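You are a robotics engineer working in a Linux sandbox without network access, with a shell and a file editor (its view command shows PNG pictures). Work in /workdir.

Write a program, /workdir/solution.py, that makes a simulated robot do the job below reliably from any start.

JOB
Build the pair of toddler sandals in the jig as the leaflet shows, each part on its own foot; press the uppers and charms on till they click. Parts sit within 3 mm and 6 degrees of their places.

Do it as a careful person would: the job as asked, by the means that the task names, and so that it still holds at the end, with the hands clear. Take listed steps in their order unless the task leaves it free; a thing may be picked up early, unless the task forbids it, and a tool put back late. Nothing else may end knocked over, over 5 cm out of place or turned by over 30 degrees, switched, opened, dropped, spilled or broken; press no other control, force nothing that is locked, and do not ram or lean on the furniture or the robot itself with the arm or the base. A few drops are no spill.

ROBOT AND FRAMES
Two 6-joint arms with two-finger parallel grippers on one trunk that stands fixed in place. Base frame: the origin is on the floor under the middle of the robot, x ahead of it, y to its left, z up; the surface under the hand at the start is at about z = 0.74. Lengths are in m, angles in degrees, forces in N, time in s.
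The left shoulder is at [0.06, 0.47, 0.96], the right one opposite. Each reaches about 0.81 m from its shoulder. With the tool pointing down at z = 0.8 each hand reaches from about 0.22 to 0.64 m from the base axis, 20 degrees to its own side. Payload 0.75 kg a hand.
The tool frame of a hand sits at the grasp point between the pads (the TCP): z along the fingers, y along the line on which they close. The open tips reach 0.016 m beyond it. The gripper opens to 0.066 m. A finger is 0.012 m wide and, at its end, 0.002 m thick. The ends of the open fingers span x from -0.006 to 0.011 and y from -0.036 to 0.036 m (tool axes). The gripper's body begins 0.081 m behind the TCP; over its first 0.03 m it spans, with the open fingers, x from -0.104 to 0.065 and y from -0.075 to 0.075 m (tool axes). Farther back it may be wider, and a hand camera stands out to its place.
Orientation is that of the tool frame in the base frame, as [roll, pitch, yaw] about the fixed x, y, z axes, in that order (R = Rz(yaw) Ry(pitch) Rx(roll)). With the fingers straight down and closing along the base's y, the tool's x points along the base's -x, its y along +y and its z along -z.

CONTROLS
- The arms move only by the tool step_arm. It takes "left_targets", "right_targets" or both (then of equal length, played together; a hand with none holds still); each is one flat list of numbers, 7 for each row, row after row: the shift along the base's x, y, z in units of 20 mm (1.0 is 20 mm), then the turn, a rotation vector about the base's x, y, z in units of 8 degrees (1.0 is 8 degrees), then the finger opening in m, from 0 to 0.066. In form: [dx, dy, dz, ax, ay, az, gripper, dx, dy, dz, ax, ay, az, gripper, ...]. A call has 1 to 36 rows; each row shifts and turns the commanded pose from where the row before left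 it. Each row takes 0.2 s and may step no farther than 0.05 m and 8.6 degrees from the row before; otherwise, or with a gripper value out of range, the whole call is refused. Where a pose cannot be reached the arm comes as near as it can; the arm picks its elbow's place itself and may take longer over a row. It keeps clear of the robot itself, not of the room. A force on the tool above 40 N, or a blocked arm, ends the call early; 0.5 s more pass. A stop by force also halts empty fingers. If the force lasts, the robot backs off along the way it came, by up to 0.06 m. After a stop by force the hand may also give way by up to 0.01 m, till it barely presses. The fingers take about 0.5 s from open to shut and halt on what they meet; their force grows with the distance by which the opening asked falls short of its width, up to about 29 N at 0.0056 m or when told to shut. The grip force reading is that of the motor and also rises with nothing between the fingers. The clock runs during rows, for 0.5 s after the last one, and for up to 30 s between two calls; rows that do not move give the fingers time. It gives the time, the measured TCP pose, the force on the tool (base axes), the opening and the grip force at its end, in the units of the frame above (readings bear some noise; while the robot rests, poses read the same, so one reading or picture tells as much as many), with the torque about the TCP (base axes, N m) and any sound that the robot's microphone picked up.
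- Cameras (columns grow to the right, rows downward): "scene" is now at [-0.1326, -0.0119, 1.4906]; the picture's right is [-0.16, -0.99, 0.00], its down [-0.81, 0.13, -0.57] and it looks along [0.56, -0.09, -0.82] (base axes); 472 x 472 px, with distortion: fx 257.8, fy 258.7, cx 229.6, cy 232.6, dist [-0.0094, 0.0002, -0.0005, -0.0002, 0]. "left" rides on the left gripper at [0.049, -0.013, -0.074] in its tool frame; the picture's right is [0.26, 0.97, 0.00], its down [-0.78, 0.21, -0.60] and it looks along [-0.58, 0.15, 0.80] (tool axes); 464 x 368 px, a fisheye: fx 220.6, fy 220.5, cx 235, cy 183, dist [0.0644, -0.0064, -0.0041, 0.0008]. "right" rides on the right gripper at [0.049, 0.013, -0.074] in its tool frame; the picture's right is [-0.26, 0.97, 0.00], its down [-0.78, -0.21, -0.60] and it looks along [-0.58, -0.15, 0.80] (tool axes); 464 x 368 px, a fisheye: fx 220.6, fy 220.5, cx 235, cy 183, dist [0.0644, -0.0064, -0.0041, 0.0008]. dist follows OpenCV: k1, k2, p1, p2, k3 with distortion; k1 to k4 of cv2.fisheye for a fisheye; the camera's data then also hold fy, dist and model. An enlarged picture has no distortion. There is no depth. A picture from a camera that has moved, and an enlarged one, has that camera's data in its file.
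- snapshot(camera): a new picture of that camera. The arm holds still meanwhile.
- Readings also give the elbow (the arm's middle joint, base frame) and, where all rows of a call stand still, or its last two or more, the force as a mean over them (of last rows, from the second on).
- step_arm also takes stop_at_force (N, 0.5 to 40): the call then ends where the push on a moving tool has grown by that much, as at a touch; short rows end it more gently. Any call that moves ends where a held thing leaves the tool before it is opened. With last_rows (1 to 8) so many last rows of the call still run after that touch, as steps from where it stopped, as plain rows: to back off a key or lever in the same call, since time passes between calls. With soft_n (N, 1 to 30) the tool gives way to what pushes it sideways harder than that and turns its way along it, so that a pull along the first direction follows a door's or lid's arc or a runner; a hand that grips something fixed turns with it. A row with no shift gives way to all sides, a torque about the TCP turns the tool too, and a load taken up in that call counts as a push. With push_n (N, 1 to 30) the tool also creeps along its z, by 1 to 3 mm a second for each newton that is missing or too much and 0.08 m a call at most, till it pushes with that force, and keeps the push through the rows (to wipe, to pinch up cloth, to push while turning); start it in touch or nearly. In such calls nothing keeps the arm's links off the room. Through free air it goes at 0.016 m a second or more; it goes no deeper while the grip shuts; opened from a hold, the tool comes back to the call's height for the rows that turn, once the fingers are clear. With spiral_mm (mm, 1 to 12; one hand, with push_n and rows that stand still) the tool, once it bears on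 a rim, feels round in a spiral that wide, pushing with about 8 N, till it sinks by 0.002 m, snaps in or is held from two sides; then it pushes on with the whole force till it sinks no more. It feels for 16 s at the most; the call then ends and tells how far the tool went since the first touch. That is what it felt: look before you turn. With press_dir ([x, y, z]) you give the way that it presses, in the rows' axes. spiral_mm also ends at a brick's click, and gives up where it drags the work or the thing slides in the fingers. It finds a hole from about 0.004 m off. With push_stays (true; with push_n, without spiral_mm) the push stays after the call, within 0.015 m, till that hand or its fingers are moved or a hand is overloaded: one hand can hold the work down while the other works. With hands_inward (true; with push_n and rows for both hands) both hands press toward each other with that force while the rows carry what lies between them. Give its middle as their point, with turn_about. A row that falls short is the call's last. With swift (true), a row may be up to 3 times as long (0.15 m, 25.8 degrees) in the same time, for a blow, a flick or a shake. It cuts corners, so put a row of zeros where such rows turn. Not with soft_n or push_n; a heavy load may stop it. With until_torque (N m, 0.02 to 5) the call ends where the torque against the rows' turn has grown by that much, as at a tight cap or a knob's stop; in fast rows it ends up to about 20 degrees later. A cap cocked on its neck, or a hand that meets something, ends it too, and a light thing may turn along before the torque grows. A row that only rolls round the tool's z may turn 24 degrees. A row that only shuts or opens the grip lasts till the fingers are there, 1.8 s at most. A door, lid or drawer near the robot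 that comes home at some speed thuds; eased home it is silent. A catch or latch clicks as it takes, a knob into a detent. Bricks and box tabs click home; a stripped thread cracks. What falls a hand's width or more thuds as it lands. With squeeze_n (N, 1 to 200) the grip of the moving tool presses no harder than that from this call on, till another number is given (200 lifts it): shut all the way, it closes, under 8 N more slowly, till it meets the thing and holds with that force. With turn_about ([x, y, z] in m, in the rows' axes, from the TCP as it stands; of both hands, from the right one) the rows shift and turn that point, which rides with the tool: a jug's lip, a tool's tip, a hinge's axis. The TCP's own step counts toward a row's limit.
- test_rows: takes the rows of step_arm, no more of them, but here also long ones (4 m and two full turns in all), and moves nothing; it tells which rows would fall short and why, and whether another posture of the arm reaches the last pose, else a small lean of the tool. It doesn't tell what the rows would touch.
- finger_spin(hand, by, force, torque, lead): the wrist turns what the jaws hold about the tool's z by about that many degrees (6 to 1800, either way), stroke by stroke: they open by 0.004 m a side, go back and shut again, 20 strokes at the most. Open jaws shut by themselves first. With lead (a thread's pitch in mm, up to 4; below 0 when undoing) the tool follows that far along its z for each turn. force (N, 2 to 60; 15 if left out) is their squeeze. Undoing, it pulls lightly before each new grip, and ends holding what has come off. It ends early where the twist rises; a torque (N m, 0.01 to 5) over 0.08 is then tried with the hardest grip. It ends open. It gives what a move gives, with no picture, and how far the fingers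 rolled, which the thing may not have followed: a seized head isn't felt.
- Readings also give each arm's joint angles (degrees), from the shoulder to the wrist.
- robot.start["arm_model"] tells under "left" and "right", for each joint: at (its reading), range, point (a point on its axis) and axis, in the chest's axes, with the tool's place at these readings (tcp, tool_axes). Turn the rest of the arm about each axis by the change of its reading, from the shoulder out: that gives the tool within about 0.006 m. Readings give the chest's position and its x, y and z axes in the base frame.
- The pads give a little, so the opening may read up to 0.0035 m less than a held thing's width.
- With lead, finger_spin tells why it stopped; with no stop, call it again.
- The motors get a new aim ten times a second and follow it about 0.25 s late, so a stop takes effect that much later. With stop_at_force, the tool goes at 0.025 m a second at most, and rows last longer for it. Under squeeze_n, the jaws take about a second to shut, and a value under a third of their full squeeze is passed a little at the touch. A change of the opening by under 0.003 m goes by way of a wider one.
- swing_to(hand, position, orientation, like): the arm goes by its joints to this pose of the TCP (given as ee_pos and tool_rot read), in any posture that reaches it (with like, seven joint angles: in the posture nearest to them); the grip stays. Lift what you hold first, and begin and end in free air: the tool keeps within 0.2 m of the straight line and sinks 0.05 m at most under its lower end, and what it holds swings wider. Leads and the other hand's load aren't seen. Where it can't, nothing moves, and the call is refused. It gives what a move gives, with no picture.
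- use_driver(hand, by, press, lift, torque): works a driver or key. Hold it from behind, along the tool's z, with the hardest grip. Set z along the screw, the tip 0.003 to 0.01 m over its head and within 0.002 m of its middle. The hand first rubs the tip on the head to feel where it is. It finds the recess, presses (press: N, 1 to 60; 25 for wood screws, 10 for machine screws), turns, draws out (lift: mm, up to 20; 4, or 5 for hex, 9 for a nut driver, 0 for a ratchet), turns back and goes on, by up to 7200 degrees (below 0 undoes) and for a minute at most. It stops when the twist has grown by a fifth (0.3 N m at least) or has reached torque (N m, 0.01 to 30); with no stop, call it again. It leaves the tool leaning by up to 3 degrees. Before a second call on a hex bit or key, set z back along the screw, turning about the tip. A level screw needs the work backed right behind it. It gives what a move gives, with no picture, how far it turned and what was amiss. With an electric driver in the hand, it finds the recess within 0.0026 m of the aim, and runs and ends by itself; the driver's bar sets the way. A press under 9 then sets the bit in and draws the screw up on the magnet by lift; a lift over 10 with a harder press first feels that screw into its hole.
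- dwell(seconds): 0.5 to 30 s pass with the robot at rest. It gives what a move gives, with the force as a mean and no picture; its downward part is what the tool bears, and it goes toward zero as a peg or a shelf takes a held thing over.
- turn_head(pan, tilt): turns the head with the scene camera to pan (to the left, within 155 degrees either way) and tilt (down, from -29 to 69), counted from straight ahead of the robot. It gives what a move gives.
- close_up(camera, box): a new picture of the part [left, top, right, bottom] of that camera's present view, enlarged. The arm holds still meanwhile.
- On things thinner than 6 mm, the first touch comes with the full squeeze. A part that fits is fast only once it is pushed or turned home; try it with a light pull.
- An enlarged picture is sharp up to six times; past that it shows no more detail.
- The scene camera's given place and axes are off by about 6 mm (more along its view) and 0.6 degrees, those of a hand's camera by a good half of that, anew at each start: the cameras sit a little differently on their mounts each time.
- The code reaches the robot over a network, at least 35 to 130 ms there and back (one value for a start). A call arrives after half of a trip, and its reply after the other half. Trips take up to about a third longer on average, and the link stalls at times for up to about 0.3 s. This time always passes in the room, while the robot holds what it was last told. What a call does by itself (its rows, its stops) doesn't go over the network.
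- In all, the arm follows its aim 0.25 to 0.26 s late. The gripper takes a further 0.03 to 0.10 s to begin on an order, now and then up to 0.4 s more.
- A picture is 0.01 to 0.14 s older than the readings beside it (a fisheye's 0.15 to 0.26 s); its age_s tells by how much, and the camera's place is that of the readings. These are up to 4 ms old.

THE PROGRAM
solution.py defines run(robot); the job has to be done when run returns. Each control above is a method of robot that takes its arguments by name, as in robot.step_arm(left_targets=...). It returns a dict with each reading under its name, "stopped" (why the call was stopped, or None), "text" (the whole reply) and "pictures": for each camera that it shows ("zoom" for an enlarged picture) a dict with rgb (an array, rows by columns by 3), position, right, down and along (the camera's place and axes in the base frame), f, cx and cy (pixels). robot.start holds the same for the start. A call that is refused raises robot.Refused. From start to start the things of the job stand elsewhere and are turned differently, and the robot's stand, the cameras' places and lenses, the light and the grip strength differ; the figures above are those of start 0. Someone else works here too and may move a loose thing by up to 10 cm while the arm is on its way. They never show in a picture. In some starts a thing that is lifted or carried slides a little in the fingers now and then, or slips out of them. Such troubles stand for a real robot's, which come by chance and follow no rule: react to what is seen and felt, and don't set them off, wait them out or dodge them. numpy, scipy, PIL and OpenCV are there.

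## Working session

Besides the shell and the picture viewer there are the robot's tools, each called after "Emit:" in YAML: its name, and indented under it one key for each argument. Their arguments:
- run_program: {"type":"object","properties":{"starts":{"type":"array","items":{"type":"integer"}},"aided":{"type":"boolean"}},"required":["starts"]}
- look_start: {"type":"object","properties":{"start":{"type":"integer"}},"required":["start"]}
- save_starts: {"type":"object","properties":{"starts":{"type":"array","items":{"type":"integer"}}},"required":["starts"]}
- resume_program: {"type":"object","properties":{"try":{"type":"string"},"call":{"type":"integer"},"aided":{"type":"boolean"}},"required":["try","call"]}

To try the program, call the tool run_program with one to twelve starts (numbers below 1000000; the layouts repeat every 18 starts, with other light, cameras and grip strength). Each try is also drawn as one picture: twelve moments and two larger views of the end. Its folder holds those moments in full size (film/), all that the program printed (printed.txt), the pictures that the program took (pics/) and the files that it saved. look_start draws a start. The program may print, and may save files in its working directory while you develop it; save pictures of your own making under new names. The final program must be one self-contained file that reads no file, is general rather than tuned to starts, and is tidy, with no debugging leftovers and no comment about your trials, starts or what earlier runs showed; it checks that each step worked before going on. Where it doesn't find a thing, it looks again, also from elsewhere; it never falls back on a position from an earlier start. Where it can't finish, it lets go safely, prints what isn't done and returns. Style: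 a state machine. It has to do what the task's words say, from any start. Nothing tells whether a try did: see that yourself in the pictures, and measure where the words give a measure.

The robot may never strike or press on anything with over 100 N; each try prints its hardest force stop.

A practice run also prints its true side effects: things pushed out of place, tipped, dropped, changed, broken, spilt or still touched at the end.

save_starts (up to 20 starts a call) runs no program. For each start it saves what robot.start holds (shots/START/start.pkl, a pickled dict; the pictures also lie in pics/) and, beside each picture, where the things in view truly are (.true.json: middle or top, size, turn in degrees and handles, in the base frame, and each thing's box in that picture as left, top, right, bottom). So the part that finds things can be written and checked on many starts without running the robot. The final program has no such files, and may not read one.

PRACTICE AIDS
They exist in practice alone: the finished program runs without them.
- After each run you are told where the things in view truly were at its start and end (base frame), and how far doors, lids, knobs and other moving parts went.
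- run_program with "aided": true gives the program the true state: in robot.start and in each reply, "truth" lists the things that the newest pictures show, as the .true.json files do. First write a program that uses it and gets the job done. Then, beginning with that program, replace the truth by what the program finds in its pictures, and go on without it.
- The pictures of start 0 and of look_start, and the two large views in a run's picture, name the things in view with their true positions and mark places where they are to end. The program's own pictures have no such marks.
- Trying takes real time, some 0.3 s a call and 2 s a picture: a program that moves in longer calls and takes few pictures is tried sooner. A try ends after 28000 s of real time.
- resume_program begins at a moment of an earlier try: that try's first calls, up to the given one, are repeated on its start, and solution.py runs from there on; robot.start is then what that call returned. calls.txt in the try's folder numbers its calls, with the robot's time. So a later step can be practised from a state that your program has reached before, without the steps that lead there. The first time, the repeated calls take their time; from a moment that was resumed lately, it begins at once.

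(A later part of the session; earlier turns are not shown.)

```bash
cd /workdir; wc -l src/*; cat src/90_job.py
```

```text
   101 src/10_geometry.py
   109 src/20_mesh.py
   182 src/30_shapes.py
   316 src/40_vision.py
   269 src/45_find.py
    56 src/50_kinematics.py
   267 src/60_bench.py
   260 src/70_arm.py
   451 src/80_plan.py
   736 src/90_job.py
     0 src/params.json
  2747 total


# ---------------------------------------------------------------- the job

# how far above the pose at which it is let go a part meets the pins, pegs, stud or rim that it has to pass
MOUTH = {'outsole': 0.009, 'midsole': 0.0228, 'footbed': 0.0148, **dict.fromkeys(UPPERS, 0.0068),
         **dict.fromkeys(CHARMS, 0.005), **dict.fromkeys(CUSHIONS, 0.0026)}
SOLE_SPOTS = np.array([(0, y, THICK) for y in (64, 0, -22, -72)]) * MM  # where fingertips may bear on a sole
MOST_TRIES, MOST_MISHAPS, MOST_RESEATS = 24, 20, 4


def hold_doubt(part, hold):
    """How far a picture may correct the pose of a part between the fingers. A small one hardly shows its depth and tilt."""
    if part.small:
        return np.diag(spread(2, 0.1, 0.1, 3 if part.kind in CUSHIONS else 15) ** 2)
    axes = block_diag(hold[:3, :3].T, hold[:3, :3].T)
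    return axes @ np.diag(np.r_[3 * MM, 0.7 * MM, 2 * MM, np.radians([1.5, 3, 2 if part.kind in SOLES else 6])] ** 2) @ axes.T


def parking(arm):
    return pose((0.26, 0.62 * arm.side, 1.05), turn('y', 180))


class Job:
    """The state machine. Each state is a method that returns the next one, or None at the end."""

    def __init__(self, robot):
        self.robot, self.bench, self.ear = robot, Bench(robot), Ear()
        self.arms = [Arm(robot, hand, self.ear) for hand in SIDES]
        self.part = self.leg = self.arm = None
        self.spots = []  # where a lost part is still to be looked for
        self.nudge = None  # the move that a cushion still has to make
        self.taken_at = None  # the tool's pose where it took the part up
        self.pressed_again = []
        self.unchecked = False  # the part hasn't been looked at since it was last touched
        self.riding = dict.fromkeys(FEET)  # the pose in which each sandal was last seen riding on the jig's pins
        self.mishaps, self.unsure = 0, False

    def run(self):
        state = self.prepare
        while state:
            try:
                state = state()
            except (Mishap, self.robot.Refused, ValueError) as mishap:
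                print('stopped:', mishap)
                isinstance(mishap, ValueError) and traceback.print_exc(file=sys.stdout)  #LOG
                if isinstance(mishap, OutOfReach) and self.leg:
                    self.part.shunned.append((self.leg.arm, self.leg.grasp))
                self.mishaps += 1
                state = self.recover if self.mishaps < MOST_MISHAPS else self.give_up if self.mishaps < MOST_MISHAPS + 3 else None
        undone = [p.name for p in self.bench.parts if p.state != 'placed']
        undone += [f'the {FEET[foot]} sandal is not down in the jig' for foot in FEET if self.riding[foot] is not None]
        if self.unsure:
            undone.append('a part that popped may not have clicked again')
        print('not done: ' + ', '.join(undone) if undone else 'both sandals are built')

    # -- seeing

    def look(self, arm, focus=None, close=False):
        """Places the hand among the things round it by a picture, and finds how it holds its load.

        Gives the pictures that it took, the closest last, and the hand's pose."""
        view = arm.snapshot()
        expected = eye, _, doubt = arm.expect()
        parts = [p for p in self.bench.known() if p is self.bench.jig or np.linalg.norm(p.middle() - eye[:3, 3]) < 0.2 + p.mesh.radius]
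        bodies = {p: Body(p.mesh, p.T, p.doubt(p is focus)) for p in parts}
        if arm.held:
            bodies[arm.held] = Body(arm.held.mesh, arm.hold, arm.hold_doubt, carried=True)
        subject = arm.held or focus
        scene = [*bodies.values(), arm.fingers()]
        sigma = np.sqrt(np.diag(doubt))
        blur = 220 * (sigma[:3].max() / 0.15 + sigma[3:].max())
        if blur > 3.5:
            eye = aim(view, eye, [Body(b.mesh, b.T, carried=b.carried, mute=b.carried) for b in scene], int(min(3 * blur, 70)))
        eye, covariance = fit([view], eye, doubt, scene, (14, 9, 6, 4, 2.5) if blur > 3.5 else (7, 4, 2.5))
        pictures = [view]
        if subject in bodies:
            body = bodies[subject]
            if close or subject.small:
                middle = apply(eye, body.middle()) if body.carried else body.middle()
                pictures.append(arm.zoom(view, eye, middle, min(subject.mesh.radius + 0.016, 0.07)))
            others = [Body(b.mesh, b.T, carried=b.carried, mute=True) for b in scene if b is not body]
            searched = True
            if body.carried and body.support < 0.55:
                refind_held(pictures, eye, body, others)
            elif subject.state == 'loose' and subject.kind not in SOLES and (not subject.examined or body.support < 0.55):
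                subject = self.examine(pictures[-1], eye, subject, bodies, others)
            else:
                searched = False
            if searched or len(pictures) > 1:
                eye, covariance = fit(pictures, eye, doubt, scene, (10, 7, 4, 2.5))
            carrier = eye if body.carried else np.eye(4)
            if subject.kind in CUSHIONS and subject.state != 'placed' and tilt_of(carrier @ body.T) < 8:
                traced, share = trace_cushion(pictures[-1], eye, subject.kind, carrier @ body.T, arm.fingers())
                if share > 0.35:
                    body.T = inverse(carrier) @ traced
        self.log_look(arm, pictures, expected, eye, bodies, subject, blur)  #LOG
        if subject not in bodies or bodies[subject].carried or bodies[subject].support > 0.4:
            arm.learn(expected, eye, covariance)
        for part, body in bodies.items():
            part.support = body.support
            if body.support > 0.4 and body.carried:
                arm.hold = body.T
            elif body.support > 0.4:
                part.T = body.T
        return pictures, eye

    def examine(self, picture, eye, part, bodies, others):
        """Tells afresh from close by how a part lies and which foot it is for; gives the part that it turns out to be."""
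        body = bodies[part]
        twins = [part] + [p for p in self.bench.known() if p.kind == part.kind and p.shape != part.shape and not (p.examined or part.fallen)]
        terrain = Terrain(self.bench, without=[part]) if part.fallen else None
        found = {p: identify(picture, eye, *p.shape, body.middle(), 0.012, others, terrain) for p in twins}
        best = max(twins, key=lambda p: found[p].score + 0.03 * (p is part) if found[p] else 0)
        self.log('examine', part.name, {p.name: b and (round(b.score, 2), b.askew, round(tilt_of(b.T))) for p, b in found.items()}, found[best] and self.off(inverse(part.T) @ found[best].T))  #LOG
        if found[best] is None or found[best].support < 0.4:
            return part
        if best is not part:
            part.T = best.T
            bodies.pop(best, None)
            bodies[best] = bodies.pop(part)
        T = found[best].T
        if best.fallen and best.kind in CHARMS and (face_down(picture, eye, T) if tilt_of(T) < 45 else T[:3, 2] @ best.T[:3, 2] < 0):
            T = T @ pose(UP * THICK * MM, turn('y', 180))  # its outline doesn't tell its face from its back
        best.T, best.askew, best.examined = T, found[best].askew, True
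        body.__init__(best.mesh, best.T, best.doubt(True))
        return best

    # -- moving

    def travel(self, arm, T):
        """Takes a hand through free air, in an arc that clears what stands on the table; gently where it carries a part."""
        terrain = Terrain(self.bench)
        hand = np.r_[HAND_BODY, fingers_at(arm.opening)[::5]]
        if arm.held:
            hand = np.r_[hand, apply(arm.hold, arm.held.mesh.cloud(4 * MM)[0])]
        start, end = arm.q, arm.joints_for(T)
        if not leeway(end) > 0.7:
            raise OutOfReach('a pose is out of reach')
        n = int(max(np.abs(end - start) / ((5, 5, 5, 10, 10, 12) if arm.held else (9, 9, 9, 16, 16, 18)))) + 3
        shares = np.linspace(0, 1, n + 1)
        shares = (shares + (1 - np.cos(np.pi * shares)) / 2) / 2
        direct = start + shares[:, None] * (end - start)
        tools = np.array([tool_at(arm.side, q) for q in direct])
        best, least = direct, np.inf
        for back, rise in [(0, 0), (0, 0.02), (0, 0.05), (0.04, 0.02), (0.04, 0.06), (0, 0.1), (0.09, 0.04), (0.09, 0.1), (0.15, 0.1)]:
            arc = tools.copy()
            arc[:, :3, 3] += np.sqrt(np.abs(np.sin(np.pi * shares)))[:, None] * (-back, 0, rise)
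            path = joints_at(arm.side, arc)
            if ((path > LOWEST - 4) & (path < HIGHEST + 2.5)).all():
                room = np.array([terrain.headroom(apply(arm.true_at(q), hand), 12) for q in path])
                lacking = np.clip(np.clip(min(room[0], room[-1]), 0.012, 0.03) - 0.002 - room[1:-1], 0, 0.05).sum()
                if lacking < least:
                    best, least = path, lacking
                if not lacking:
                    break
        if least:  #LOG
            self.log('travel', arm.hand, n, 'lacking', round(least, 3), np.round(room, 3))  #LOG
        arm.lag = np.zeros(6)
        arm.follow([*best[1:], end], swift=True)
        distance, angle = gap(arm.tool(), T)
        if distance > 0.025 or angle > 3:
            raise Mishap('the hand has not got where it was sent')

    def park(self, arm):
        if not arm.parked:
            self.arm = arm
            arm.opening = WIDEST
            self.travel(arm, parking(arm))
            arm.parked = True

    def use(self, arm):
        for other in self.arms:
            if other is not arm:
                self.park(other)
        self.arm, arm.parked = arm, False

    def reach(self, plan, opening):
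        """Brings a hand over a planned touch; tells whether there is one."""
        if plan:
            arm, tool, _ = plan
            self.use(arm)
            arm.opening = opening
            self.travel(arm, above(tool, HOVER))
        return bool(plan)

    def peek(self, point):
        """Brings a hand's camera over a point; tells whether one can get there."""
        spots = [(np.r_[point[:2], TABLE + 0.055] - (back, 0, 0), 40 * back) for back in (0, 0.04, 0.08)]
        return self.reach(plan_touch(self.bench, self.arms, spots), WIDEST)

    # -- keeping track

    def target(self):
        """The tool's pose at which the part in the hand is where this leg ends."""
        goal = self.leg.goal
        if self.leg.final:
            goal = min(self.bench.seats(self.part), key=lambda T: gap(T, self.leg.goal)[1])
        return goal @ inverse(self.arm.hold)

    def height(self):
        """How far the hand is above the end of this leg."""
        return self.arm.over(self.target())

    def held_as_planned(self):
        if self.arm.width < 0.5 * self.leg.grasp.width:
            raise Mishap('the hand is empty')
        distance, angle = gap(self.leg.grasp.T, inverse(self.arm.hold))
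        return distance < 0.004 and angle < 7 and self.arm.reaches(self.target())

    def gone_in(self):
        mouth = MOUTH[self.part.kind]
        return self.ear.clicked or self.height() < mouth - min(0.003, 0.6 * mouth)

    def all_fast(self):
        """Tells whether the part in the hand has clicked, and nothing has come undone."""
        return self.ear.clicked and self.ear.holding > len(self.bench.fastened())

    def rides(self, view, eye):
        """Tells whether the present part's sandal has been pushed up onto the jig's pins, and is still to be drawn back."""
        part = self.part
        self.riding[part.foot] = self.bench.riding_pose(view, eye, self.arm.fingers(), part.foot)
        return self.riding[part.foot] is not None and part.reseats < MOST_RESEATS

    def come_undone(self):
        """After a pop that no snap has made good: the next fastened part to press again, the nearest first."""
        fastened = self.bench.fastened()
        if self.ear.holding < len(fastened):
            suspects = [p for p in fastened if p not in self.pressed_again]
            if suspects:
                near = (self.pressed_again or [self.part])[0].last_seen
                self.pressed_again.append(min(suspects, key=lambda p: np.linalg.norm((p.T[:3, 3] - near)[:2]) + 0.01 * p.small))
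                return self.pressed_again[-1]
            self.unsure = True
        self.ear.holding, self.pressed_again = len(fastened), []
        return None

    def clears(self, poses, reach):
        """Turns to a loose part that crowds the present one at some poses, with a leg that takes it away; tells whether there is one."""
        points = np.concatenate([apply(T, self.part.mesh.cloud(8 * MM)[0]) for T in poses])
        for other in self.bench.crowding(self.part, points, reach):
            self.bench.blocked = list(points[::10])
            self.leg = plan_righting(self.bench, self.arms, other)
            self.log('CLEAR', other.name, self.leg and self.leg.route)  #LOG
            if self.leg:
                self.part, other.last_seen = other, other.middle()
                return True
        return False

    def unhand(self):
        """Notes that the part has left the hand where this leg ends."""
        part, arm = self.part, self.arm
        T = self.target() @ arm.hold
        part.T, part.state = (self.bench.seat_near(part, T), 'placed') if self.leg.final else (T, 'loose')
        part.fallen = part.askew = not self.leg.final and (part.askew or not self.leg.upright())
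        part.examined, part.last_seen, arm.held = not part.fallen, part.T[:3, 3], None
        self.unchecked = True

    # -- states: getting ready

    def prepare(self):
        for arm in self.arms:
            self.arm = arm
            arm.swing(pose((0.33, 0.40 * arm.side, 0.93), turn('y', 180)))
            arm.calibrate()
            arm.opening = WIDEST
            arm.swing(parking(arm))
            arm.parked = True
        return self.survey

    def survey(self):
        views = (0, 52), (0, 42), (15, 58), (-15, 58)
        return self.orient if any(self.bench.survey(pan, tilt) for pan, tilt in views) else None

    def orient(self):
        """Each hand looks at the jig, to learn how far its readings are off."""
        for arm in self.arms:
            self.use(arm)
            x, y = self.bench.jig.T[:2, 3]
            for height, heading in ((0.16, -25), (0.11, -60)):
                R = turn('z', 180 + heading * arm.side) @ turn('y', 200)
                self.travel(arm, pose((x - 0.05, y * 0.5 + 0.1 * arm.side, TABLE + height), R))
                self.look(arm)
        return self.choose

    def choose(self):
        """Takes up the leaflet's next step and plans the first leg of its part's way."""
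        self.part = part = self.come_undone() or self.bench.due()
        if part is None or part.state == 'loose' and part.tries >= MOST_TRIES:
< truncated lines 303-439 >
... 1.2 * MM)
        arm.settle(tool, 1.2 * MM, height_counts=1.4 if part.kind in CUSHIONS else 0.5)
        if part.kind in CUSHIONS and arm.over(tool) > 0.5 * MM:  # a pinch on its rounded upper edge would shoot it off
            arm.line(above(tool, -0.4 * MM))
        self.log('at grasp', round(arm.over(tool) / MM, 1), self.off(inverse(tool) @ arm.tool()), arm.force)  #LOG
        arm.hold, self.taken_at = inverse(arm.tool()) @ part.T, arm.tool()
        if not leg.upright():
            part.shunned.append((arm, leg.grasp))
        if part.kind in CUSHIONS:
            arm.grip(0, squeeze=6)
        arm.grip(0)
        self.log('gripped', arm.width, round(leg.grasp.width, 4), arm.reply[arm.hand + '_grasp_force'])  #LOG
        if abs(arm.width - leg.grasp.width) > min(0.004, 0.75 * leg.grasp.width):
            arm.grip(leg.wide)
            arm.rise(HOVER)
            return self.lose
        self.ear.clicked = part.state == 'placed'
        arm.held, part.state, arm.hold_doubt = part, 'held', hold_doubt(part, arm.hold)
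        if self.ear.clicked:
            return self.press
        arm.rise(HOVER)
        return self.carry

    # -- states: putting down

    def carry(self):
        arm = self.arm
        self.travel(arm, above(self.target(), HOVER))
        self.look(arm)
        if not self.held_as_planned():
            return self.replan
        return self.align if self.leg.final else self.set_down

    def replan(self):
        """The part has shifted in the fingers or doesn't go home: plans its way anew, or lays it down as it can."""
        part, arm = self.part, self.arm
        part.tries += 1
        if self.leg.failures > 1 or part.tries > 7:
            part.shunned.append((arm, self.leg.grasp))
        grasp, leg = Grasp(inverse(arm.hold), arm.width), None
        if part.tries < MOST_TRIES and self.leg.upright() and part is self.bench.due():
            leg = Route(self.bench, self.arms, part, (arm, grasp)).first_leg()
        if leg is None and part.tries < MOST_TRIES + 4:
            terrain = Terrain(self.bench)
            leg = lay_down(terrain, arm, part, grasp, lies_in(part, grasp, np.inf), open_spots(self.bench, terrain, part))
        self.log('REPLAN', leg and leg.route)  #LOG
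        self.leg = leg or self.leg
        return self.carry if leg else self.put_back

    def set_down(self):
        """Lowers the part onto the table. Where something is in the way, it is taken elsewhere."""
        arm, target = self.arm, self.target()
        arm.line(above(target, 0.008))
        if self.height() < 0.018:
            arm.line(target, step=0.004)
            if self.height() > 0.003:
                arm.press(5)
        self.log('set down', (arm.tool() - target)[:3, 3] / MM, arm.force)  #LOG
        if self.height() < 0.006:
            return self.release
        self.bench.blocked.append(apply(self.leg.goal, self.part.mesh.middle))
        arm.rise(HOVER)
        return self.replan

    def put_back(self):
        """Lowers a part for which there is no way on to where it was taken up, and lets go."""
        arm, part = self.arm, self.part
        self.travel(arm, above(self.taken_at, HOVER))
        room = Terrain(self.bench).headroom(apply(arm.tool() @ arm.hold, part.mesh.vertices), 1)
        arm.lower(above(arm.tool(), -min(room, HOVER)), 0.01)
        arm.grip(arm.width + 0.01)
        part.state, part.fallen, part.T, part.last_seen, arm.held = 'loose', True, None, arm.tool()[:3, 3], None
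        arm.rise(HOVER)
        return self.search

    def align(self):
        arm, mouth = self.arm, MOUTH[self.part.kind]
        arm.line(above(self.target(), mouth + 0.004))
        self.look(arm, close=True)
        if not self.held_as_planned():
            arm.rise(HOVER)
            return self.replan
        arm.settle(above(self.target(), mouth + 0.002), 0.7 * MM)
        return self.insert

    def insert(self):
        """Lowers the part past what it has to pass, and feels for the way where it doesn't go in."""
        arm, kind = self.arm, self.part.kind
        mouth = MOUTH[kind]
        for radius in np.array([0, 2, 3.2]) * MM * (1 + 0.3 * min(self.leg.failures, 1)):
            target = self.target()
            if kind in CUSHIONS and not radius:  # its hole is too shallow to tell by feel that it missed
                arm.line(above(target, mouth - MM), step=0.003)
                continue
            if radius:
                arm.wiggle(target, radius, 3.5, until=None if kind in CUSHIONS else self.gone_in)
                self.log('wiggled', (arm.tool() - above(target, mouth))[:3, 3] / MM, arm.force, self.ear.clicked)  #LOG
                if self.gone_in() and kind not in CUSHIONS:
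                    found = shifted(target, 0.6 * (arm.tool() - target)[:3, 3] * (1, 1, 0))
                    arm.hold = inverse(found) @ target @ arm.hold
            if not self.ear.clicked:
                arm.line(above(self.target(), max(mouth - 0.006, -0.002)), step=0.003)
                self.log('probed', (arm.tool() - above(target, mouth))[:3, 3] / MM, arm.force, self.ear.clicked)  #LOG
            if self.gone_in():
                return self.press if kind in CLICKING else self.lay
        return self.back_off

    def lay(self):
        """Takes a sole or a cushion the rest of the way down."""
        arm, target = self.arm, self.target()
        arm.lower(target, 0.009)
        self.log('lowered', (arm.tool() - target)[:3, 3] / MM, arm.force)  #LOG
        if self.part.kind in CUSHIONS:
            return self.square
        arm.press(6)
        if self.height() > 0.002:
            arm.wiggle(target, 1.5 * MM, 6, until=lambda: self.height() < 0.0015)
        self.log('press 6', (arm.tool() - target)[:3, 3] / MM, arm.force)  #LOG
        if self.height() > 0.007:
            return self.back_off
        arm.press(2)
        return self.release

    def square(self):
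        """Turns back a cushion that the hole's wall has turned between the fingers."""
        arm = self.arm
        self.look(arm)
        self.log('SQUARE', yaw_of(self.target() @ inverse(arm.tool())), (arm.tool() - self.target())[:3, 3] / MM)  #LOG
        if abs(yaw_of(self.target() @ inverse(arm.tool()))) > 2:
            arm.line(self.target(), step=0.004)
            self.log('squared', yaw_of(self.target() @ inverse(arm.tool())), (arm.tool() - self.target())[:3, 3] / MM, arm.force)  #LOG
        return self.release

    def press(self):
        """Presses an upper or a charm on, harder and harder, till it clicks."""
        arm, target = self.arm, self.target()
        for force in (5, 10, 16, 22):
            if force == 16 and not self.ear.clicked:
                arm.wiggle(target, 1.5 * MM, 7, until=lambda: self.ear.clicked)
            if not self.all_fast():
                arm.press(force)
                self.log('press', force, (arm.tool() - target)[:3, 3] / MM, arm.force, arm.width, self.ear.clicked, self.ear.holding)  #LOG
        if not self.ear.clicked:
            return self.back_off
        # an upper that has popped under its charm clicks again when the opening fingers come down on it
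        arm.press(12 if self.part.kind in CHARMS and not self.all_fast() else 4)
        return self.release

    def back_off(self):
        """The part doesn't go home: lifts it off for a new look, and the second time for another hold."""
        arm, leg = self.arm, self.leg
        self.part.tries += 1
        leg.failures += 1
        self.log('BACK OFF', leg.failures)  #LOG
        arm.line(above(self.target(), HOVER), step=0.008)
        return self.carry if leg.failures < 2 else self.replan

    def release(self):
        self.unhand()
        self.arm.grip(self.leg.ajar)
        self.arm.rise(HOVER)
        return self.inspect

    # -- states: checking

    def inspect(self):
        """Looks at the part that was let go. One that isn't home counts as loose again."""
        part, self.unchecked = self.part, False
        if self.arm.parked and not self.peek(part.middle()):
            part.state = 'loose'
            return self.lose
        seat = part.T
        pictures, eye = self.look(self.arm, part, close=True)
        off = inverse(seat) @ part.T
        self.log('INSPECT', part.name, part.state, self.off(off), round(part.support, 2), self.ear.clicked, self.ear.holding)  #LOG
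        if part.state == 'loose':
            return self.lose if part.support < 0.4 else self.check_sandal if part.tries > 3 else self.choose
        if part.kind != 'outsole' and self.rides(pictures[0], eye):
            return self.reseat
        if part.kind in CUSHIONS:
            seat = self.bench.seat_near(part, seat)
            hole, rim, side = overlap(pictures[-1], eye, part.kind, seat)
            traced, share = trace_sunk(pictures[-1], eye, part.kind, seat, self.arm.fingers())
            yaw = wrap(yaw_of(inverse(seat) @ traced), 180)
            caught = rim > 0.05 or share < 0.3 or gap(seat, traced)[0] > 1.8 * MM
            self.log('overlap', round(hole, 2), round(rim, 2), side, 'yaw', round(yaw, 1), round(share, 2), gap(seat, traced)[0] / MM, self.vs_truth(part, seat))  #LOG
            home, off = hole > 0.3, np.eye(4)
            if home and (caught or abs(yaw) > 4.5) and part.faults < 12:
                twist_back = seat @ flat(0, 0, 0, np.clip(-1.5 * yaw, -40, 40)) @ inverse(seat)
                twisting = abs(yaw) > 4.5 and (not caught or part.faults % 2)  # one that is wedged askew looks much like one that has caught
                part.T, self.nudge = seat, twist_back if twisting else pose(-0.003 * side)
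                return self.tamp
        elif part.kind in SOLES:
            shift = apply(off, part.mesh.vertices) - part.mesh.vertices
            proud, aside, tolerance = shift[:, 2].max(), np.linalg.norm(shift[:, :2].mean(0)), (3.5 + 0.5 * part.faults) * MM
            home = part.support > 0.5 and max(proud, aside) < tolerance
            if not home and part.support > 0.7:
                part.faults += 1
                if aside < tolerance and part.faults % 2:
                    return self.pat
                part.state, part.askew = 'loose', True
                return self.choose
        else:
            home = self.ear.clicked
        if home:
            part.T, part.fallen, part.askew = seat @ flat(*off[:2, 3], 0, yaw_of(off)), False, False
            return self.choose
        part.faults += 1
        part.state, part.fallen, part.T, self.spots = 'loose', True, None, [part.last_seen]
        return self.scout

    def pat(self):
        """Pushes down a sole that has stuck on its way, where it stands highest."""
        part, self.unchecked = self.part, True
        plan = plan_touch(self.bench, self.arms, [(spot, -spot[2] / MM) for spot in apply(part.T, SOLE_SPOTS)])
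        part.T = self.bench.seat_near(part, part.T)
        if self.reach(plan, TOUCHING):
            arm, tool, still = plan
            self.stroke(tool, still, 10)
            arm.rise(HOVER)
            self.peek(part.middle())
        return self.inspect

    def check_sandal(self):
        """A part keeps failing: looks whether the sandal that it is for still lies in the jig."""
        sandal = self.bench.sandal(self.part.foot)
        if not (sandal and self.peek(sandal[0].middle())):
            return self.choose
        pictures, eye = self.look(self.arm)
        return self.reseat if self.rides(pictures[0], eye) else self.choose

    def reseat(self):
        """Draws a sandal that rides on the jig's pins back between them, by the end that is farthest off."""
        bench, part, self.unchecked = self.bench, self.part, True
        part.reseats += 1
        soles = bench.sandal(part.foot, SOLES)
        seat = bench.seat(soles[0])
        bench.set_sandal(part.foot, self.riding[part.foot])
        spots = apply(soles[-1].T, SOLE_SPOTS)
        pulls = (apply(seat @ inverse(soles[0].T), spots) - spots) * (1, 1, 0)
        for spot, pull in sorted(zip(spots, pulls), key=lambda option: -np.linalg.norm(option[1])):
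            move = pose(pull * (1 + 0.008 / np.linalg.norm(pull)))  # the arm trails, and the far pins stop the sandal
            plan = plan_touch(bench, self.arms, [(spot, 0)], lambda arm: [move])
            self.log('RESEAT', spot, pull / MM, plan and plan[0].hand)  #LOG
            if plan:
                break
        bench.set_sandal(part.foot, seat)
        if self.reach(plan, TOUCHING):
            self.stroke(plan[1], move, 7)
            self.arm.rise(HOVER)
        self.peek(part.middle())
        return self.inspect

    def tamp(self):
        """Rubs a cushion that has caught on the rim into its hole, or turns one that lies askew in it."""
        part, self.unchecked = self.part, True
        part.faults += 1
        twisting = bool(yaw_of(self.nudge))
        opening = TWISTING[part.kind] if twisting else TOUCHING
        top = apply(inverse(self.nudge) @ part.T, UP * THICK * MM)
        plan = plan_touch(self.bench, self.arms, [(top, 0)], lambda arm: [self.nudge], 0, opening)
        if self.reach(plan, opening):
            arm, tool, _ = plan
            self.look(arm)
            self.stroke(tool, self.nudge, 15 if twisting else 5)
            if not twisting:
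                arm.wiggle(self.nudge @ tool, 2.5 * MM, 5)
            arm.rise(HOVER)
            self.peek(part.middle())
        return self.inspect

    # -- states: endings

    def recover(self):
        """After a stop: rises, gives the arm a known command again and finds out what became of the part."""
        arm, part = self.arm, self.part
        if self.bench.jig.T is None:
            return self.prepare
        stop = arm.tool()
        if arm.held and self.ear.clicked:  # lifting it would pull the sandal out of the jig
            self.unhand()
            arm.grip(self.leg.ajar)
        with suppress(OutOfReach):
            arm.send([above(arm.command, height) for height in np.linspace(0.01, HOVER, 6)])
        if arm.held and arm.width < 0.5 * self.leg.grasp.width:
            placed = self.leg.final and np.linalg.norm((stop - self.target())[:2, 3]) < 0.015
            self.unhand()
            if not placed:
                part.state, part.fallen, part.T, part.last_seen = 'loose', True, None, stop[:3, 3]
        arm.parked = False
        if arm.held:  # it stays over the table with its load
            arm.swing(tool_at(arm.side, arm.command_for(arm.q, 0)))
            self.bench.blocked.append(apply(self.leg.goal, part.mesh.middle))
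            return self.replan
        self.park(arm)
        arm.swing(parking(arm))
        return self.inspect if self.unchecked and part.state == 'placed' else self.search

    def give_up(self):
        if self.arm.held:
            self.put_back()
        return self.finish

    def finish(self):
        for arm in self.arms:
            self.park(arm)
        return None


def run(robot):
    Job(robot).run()
```

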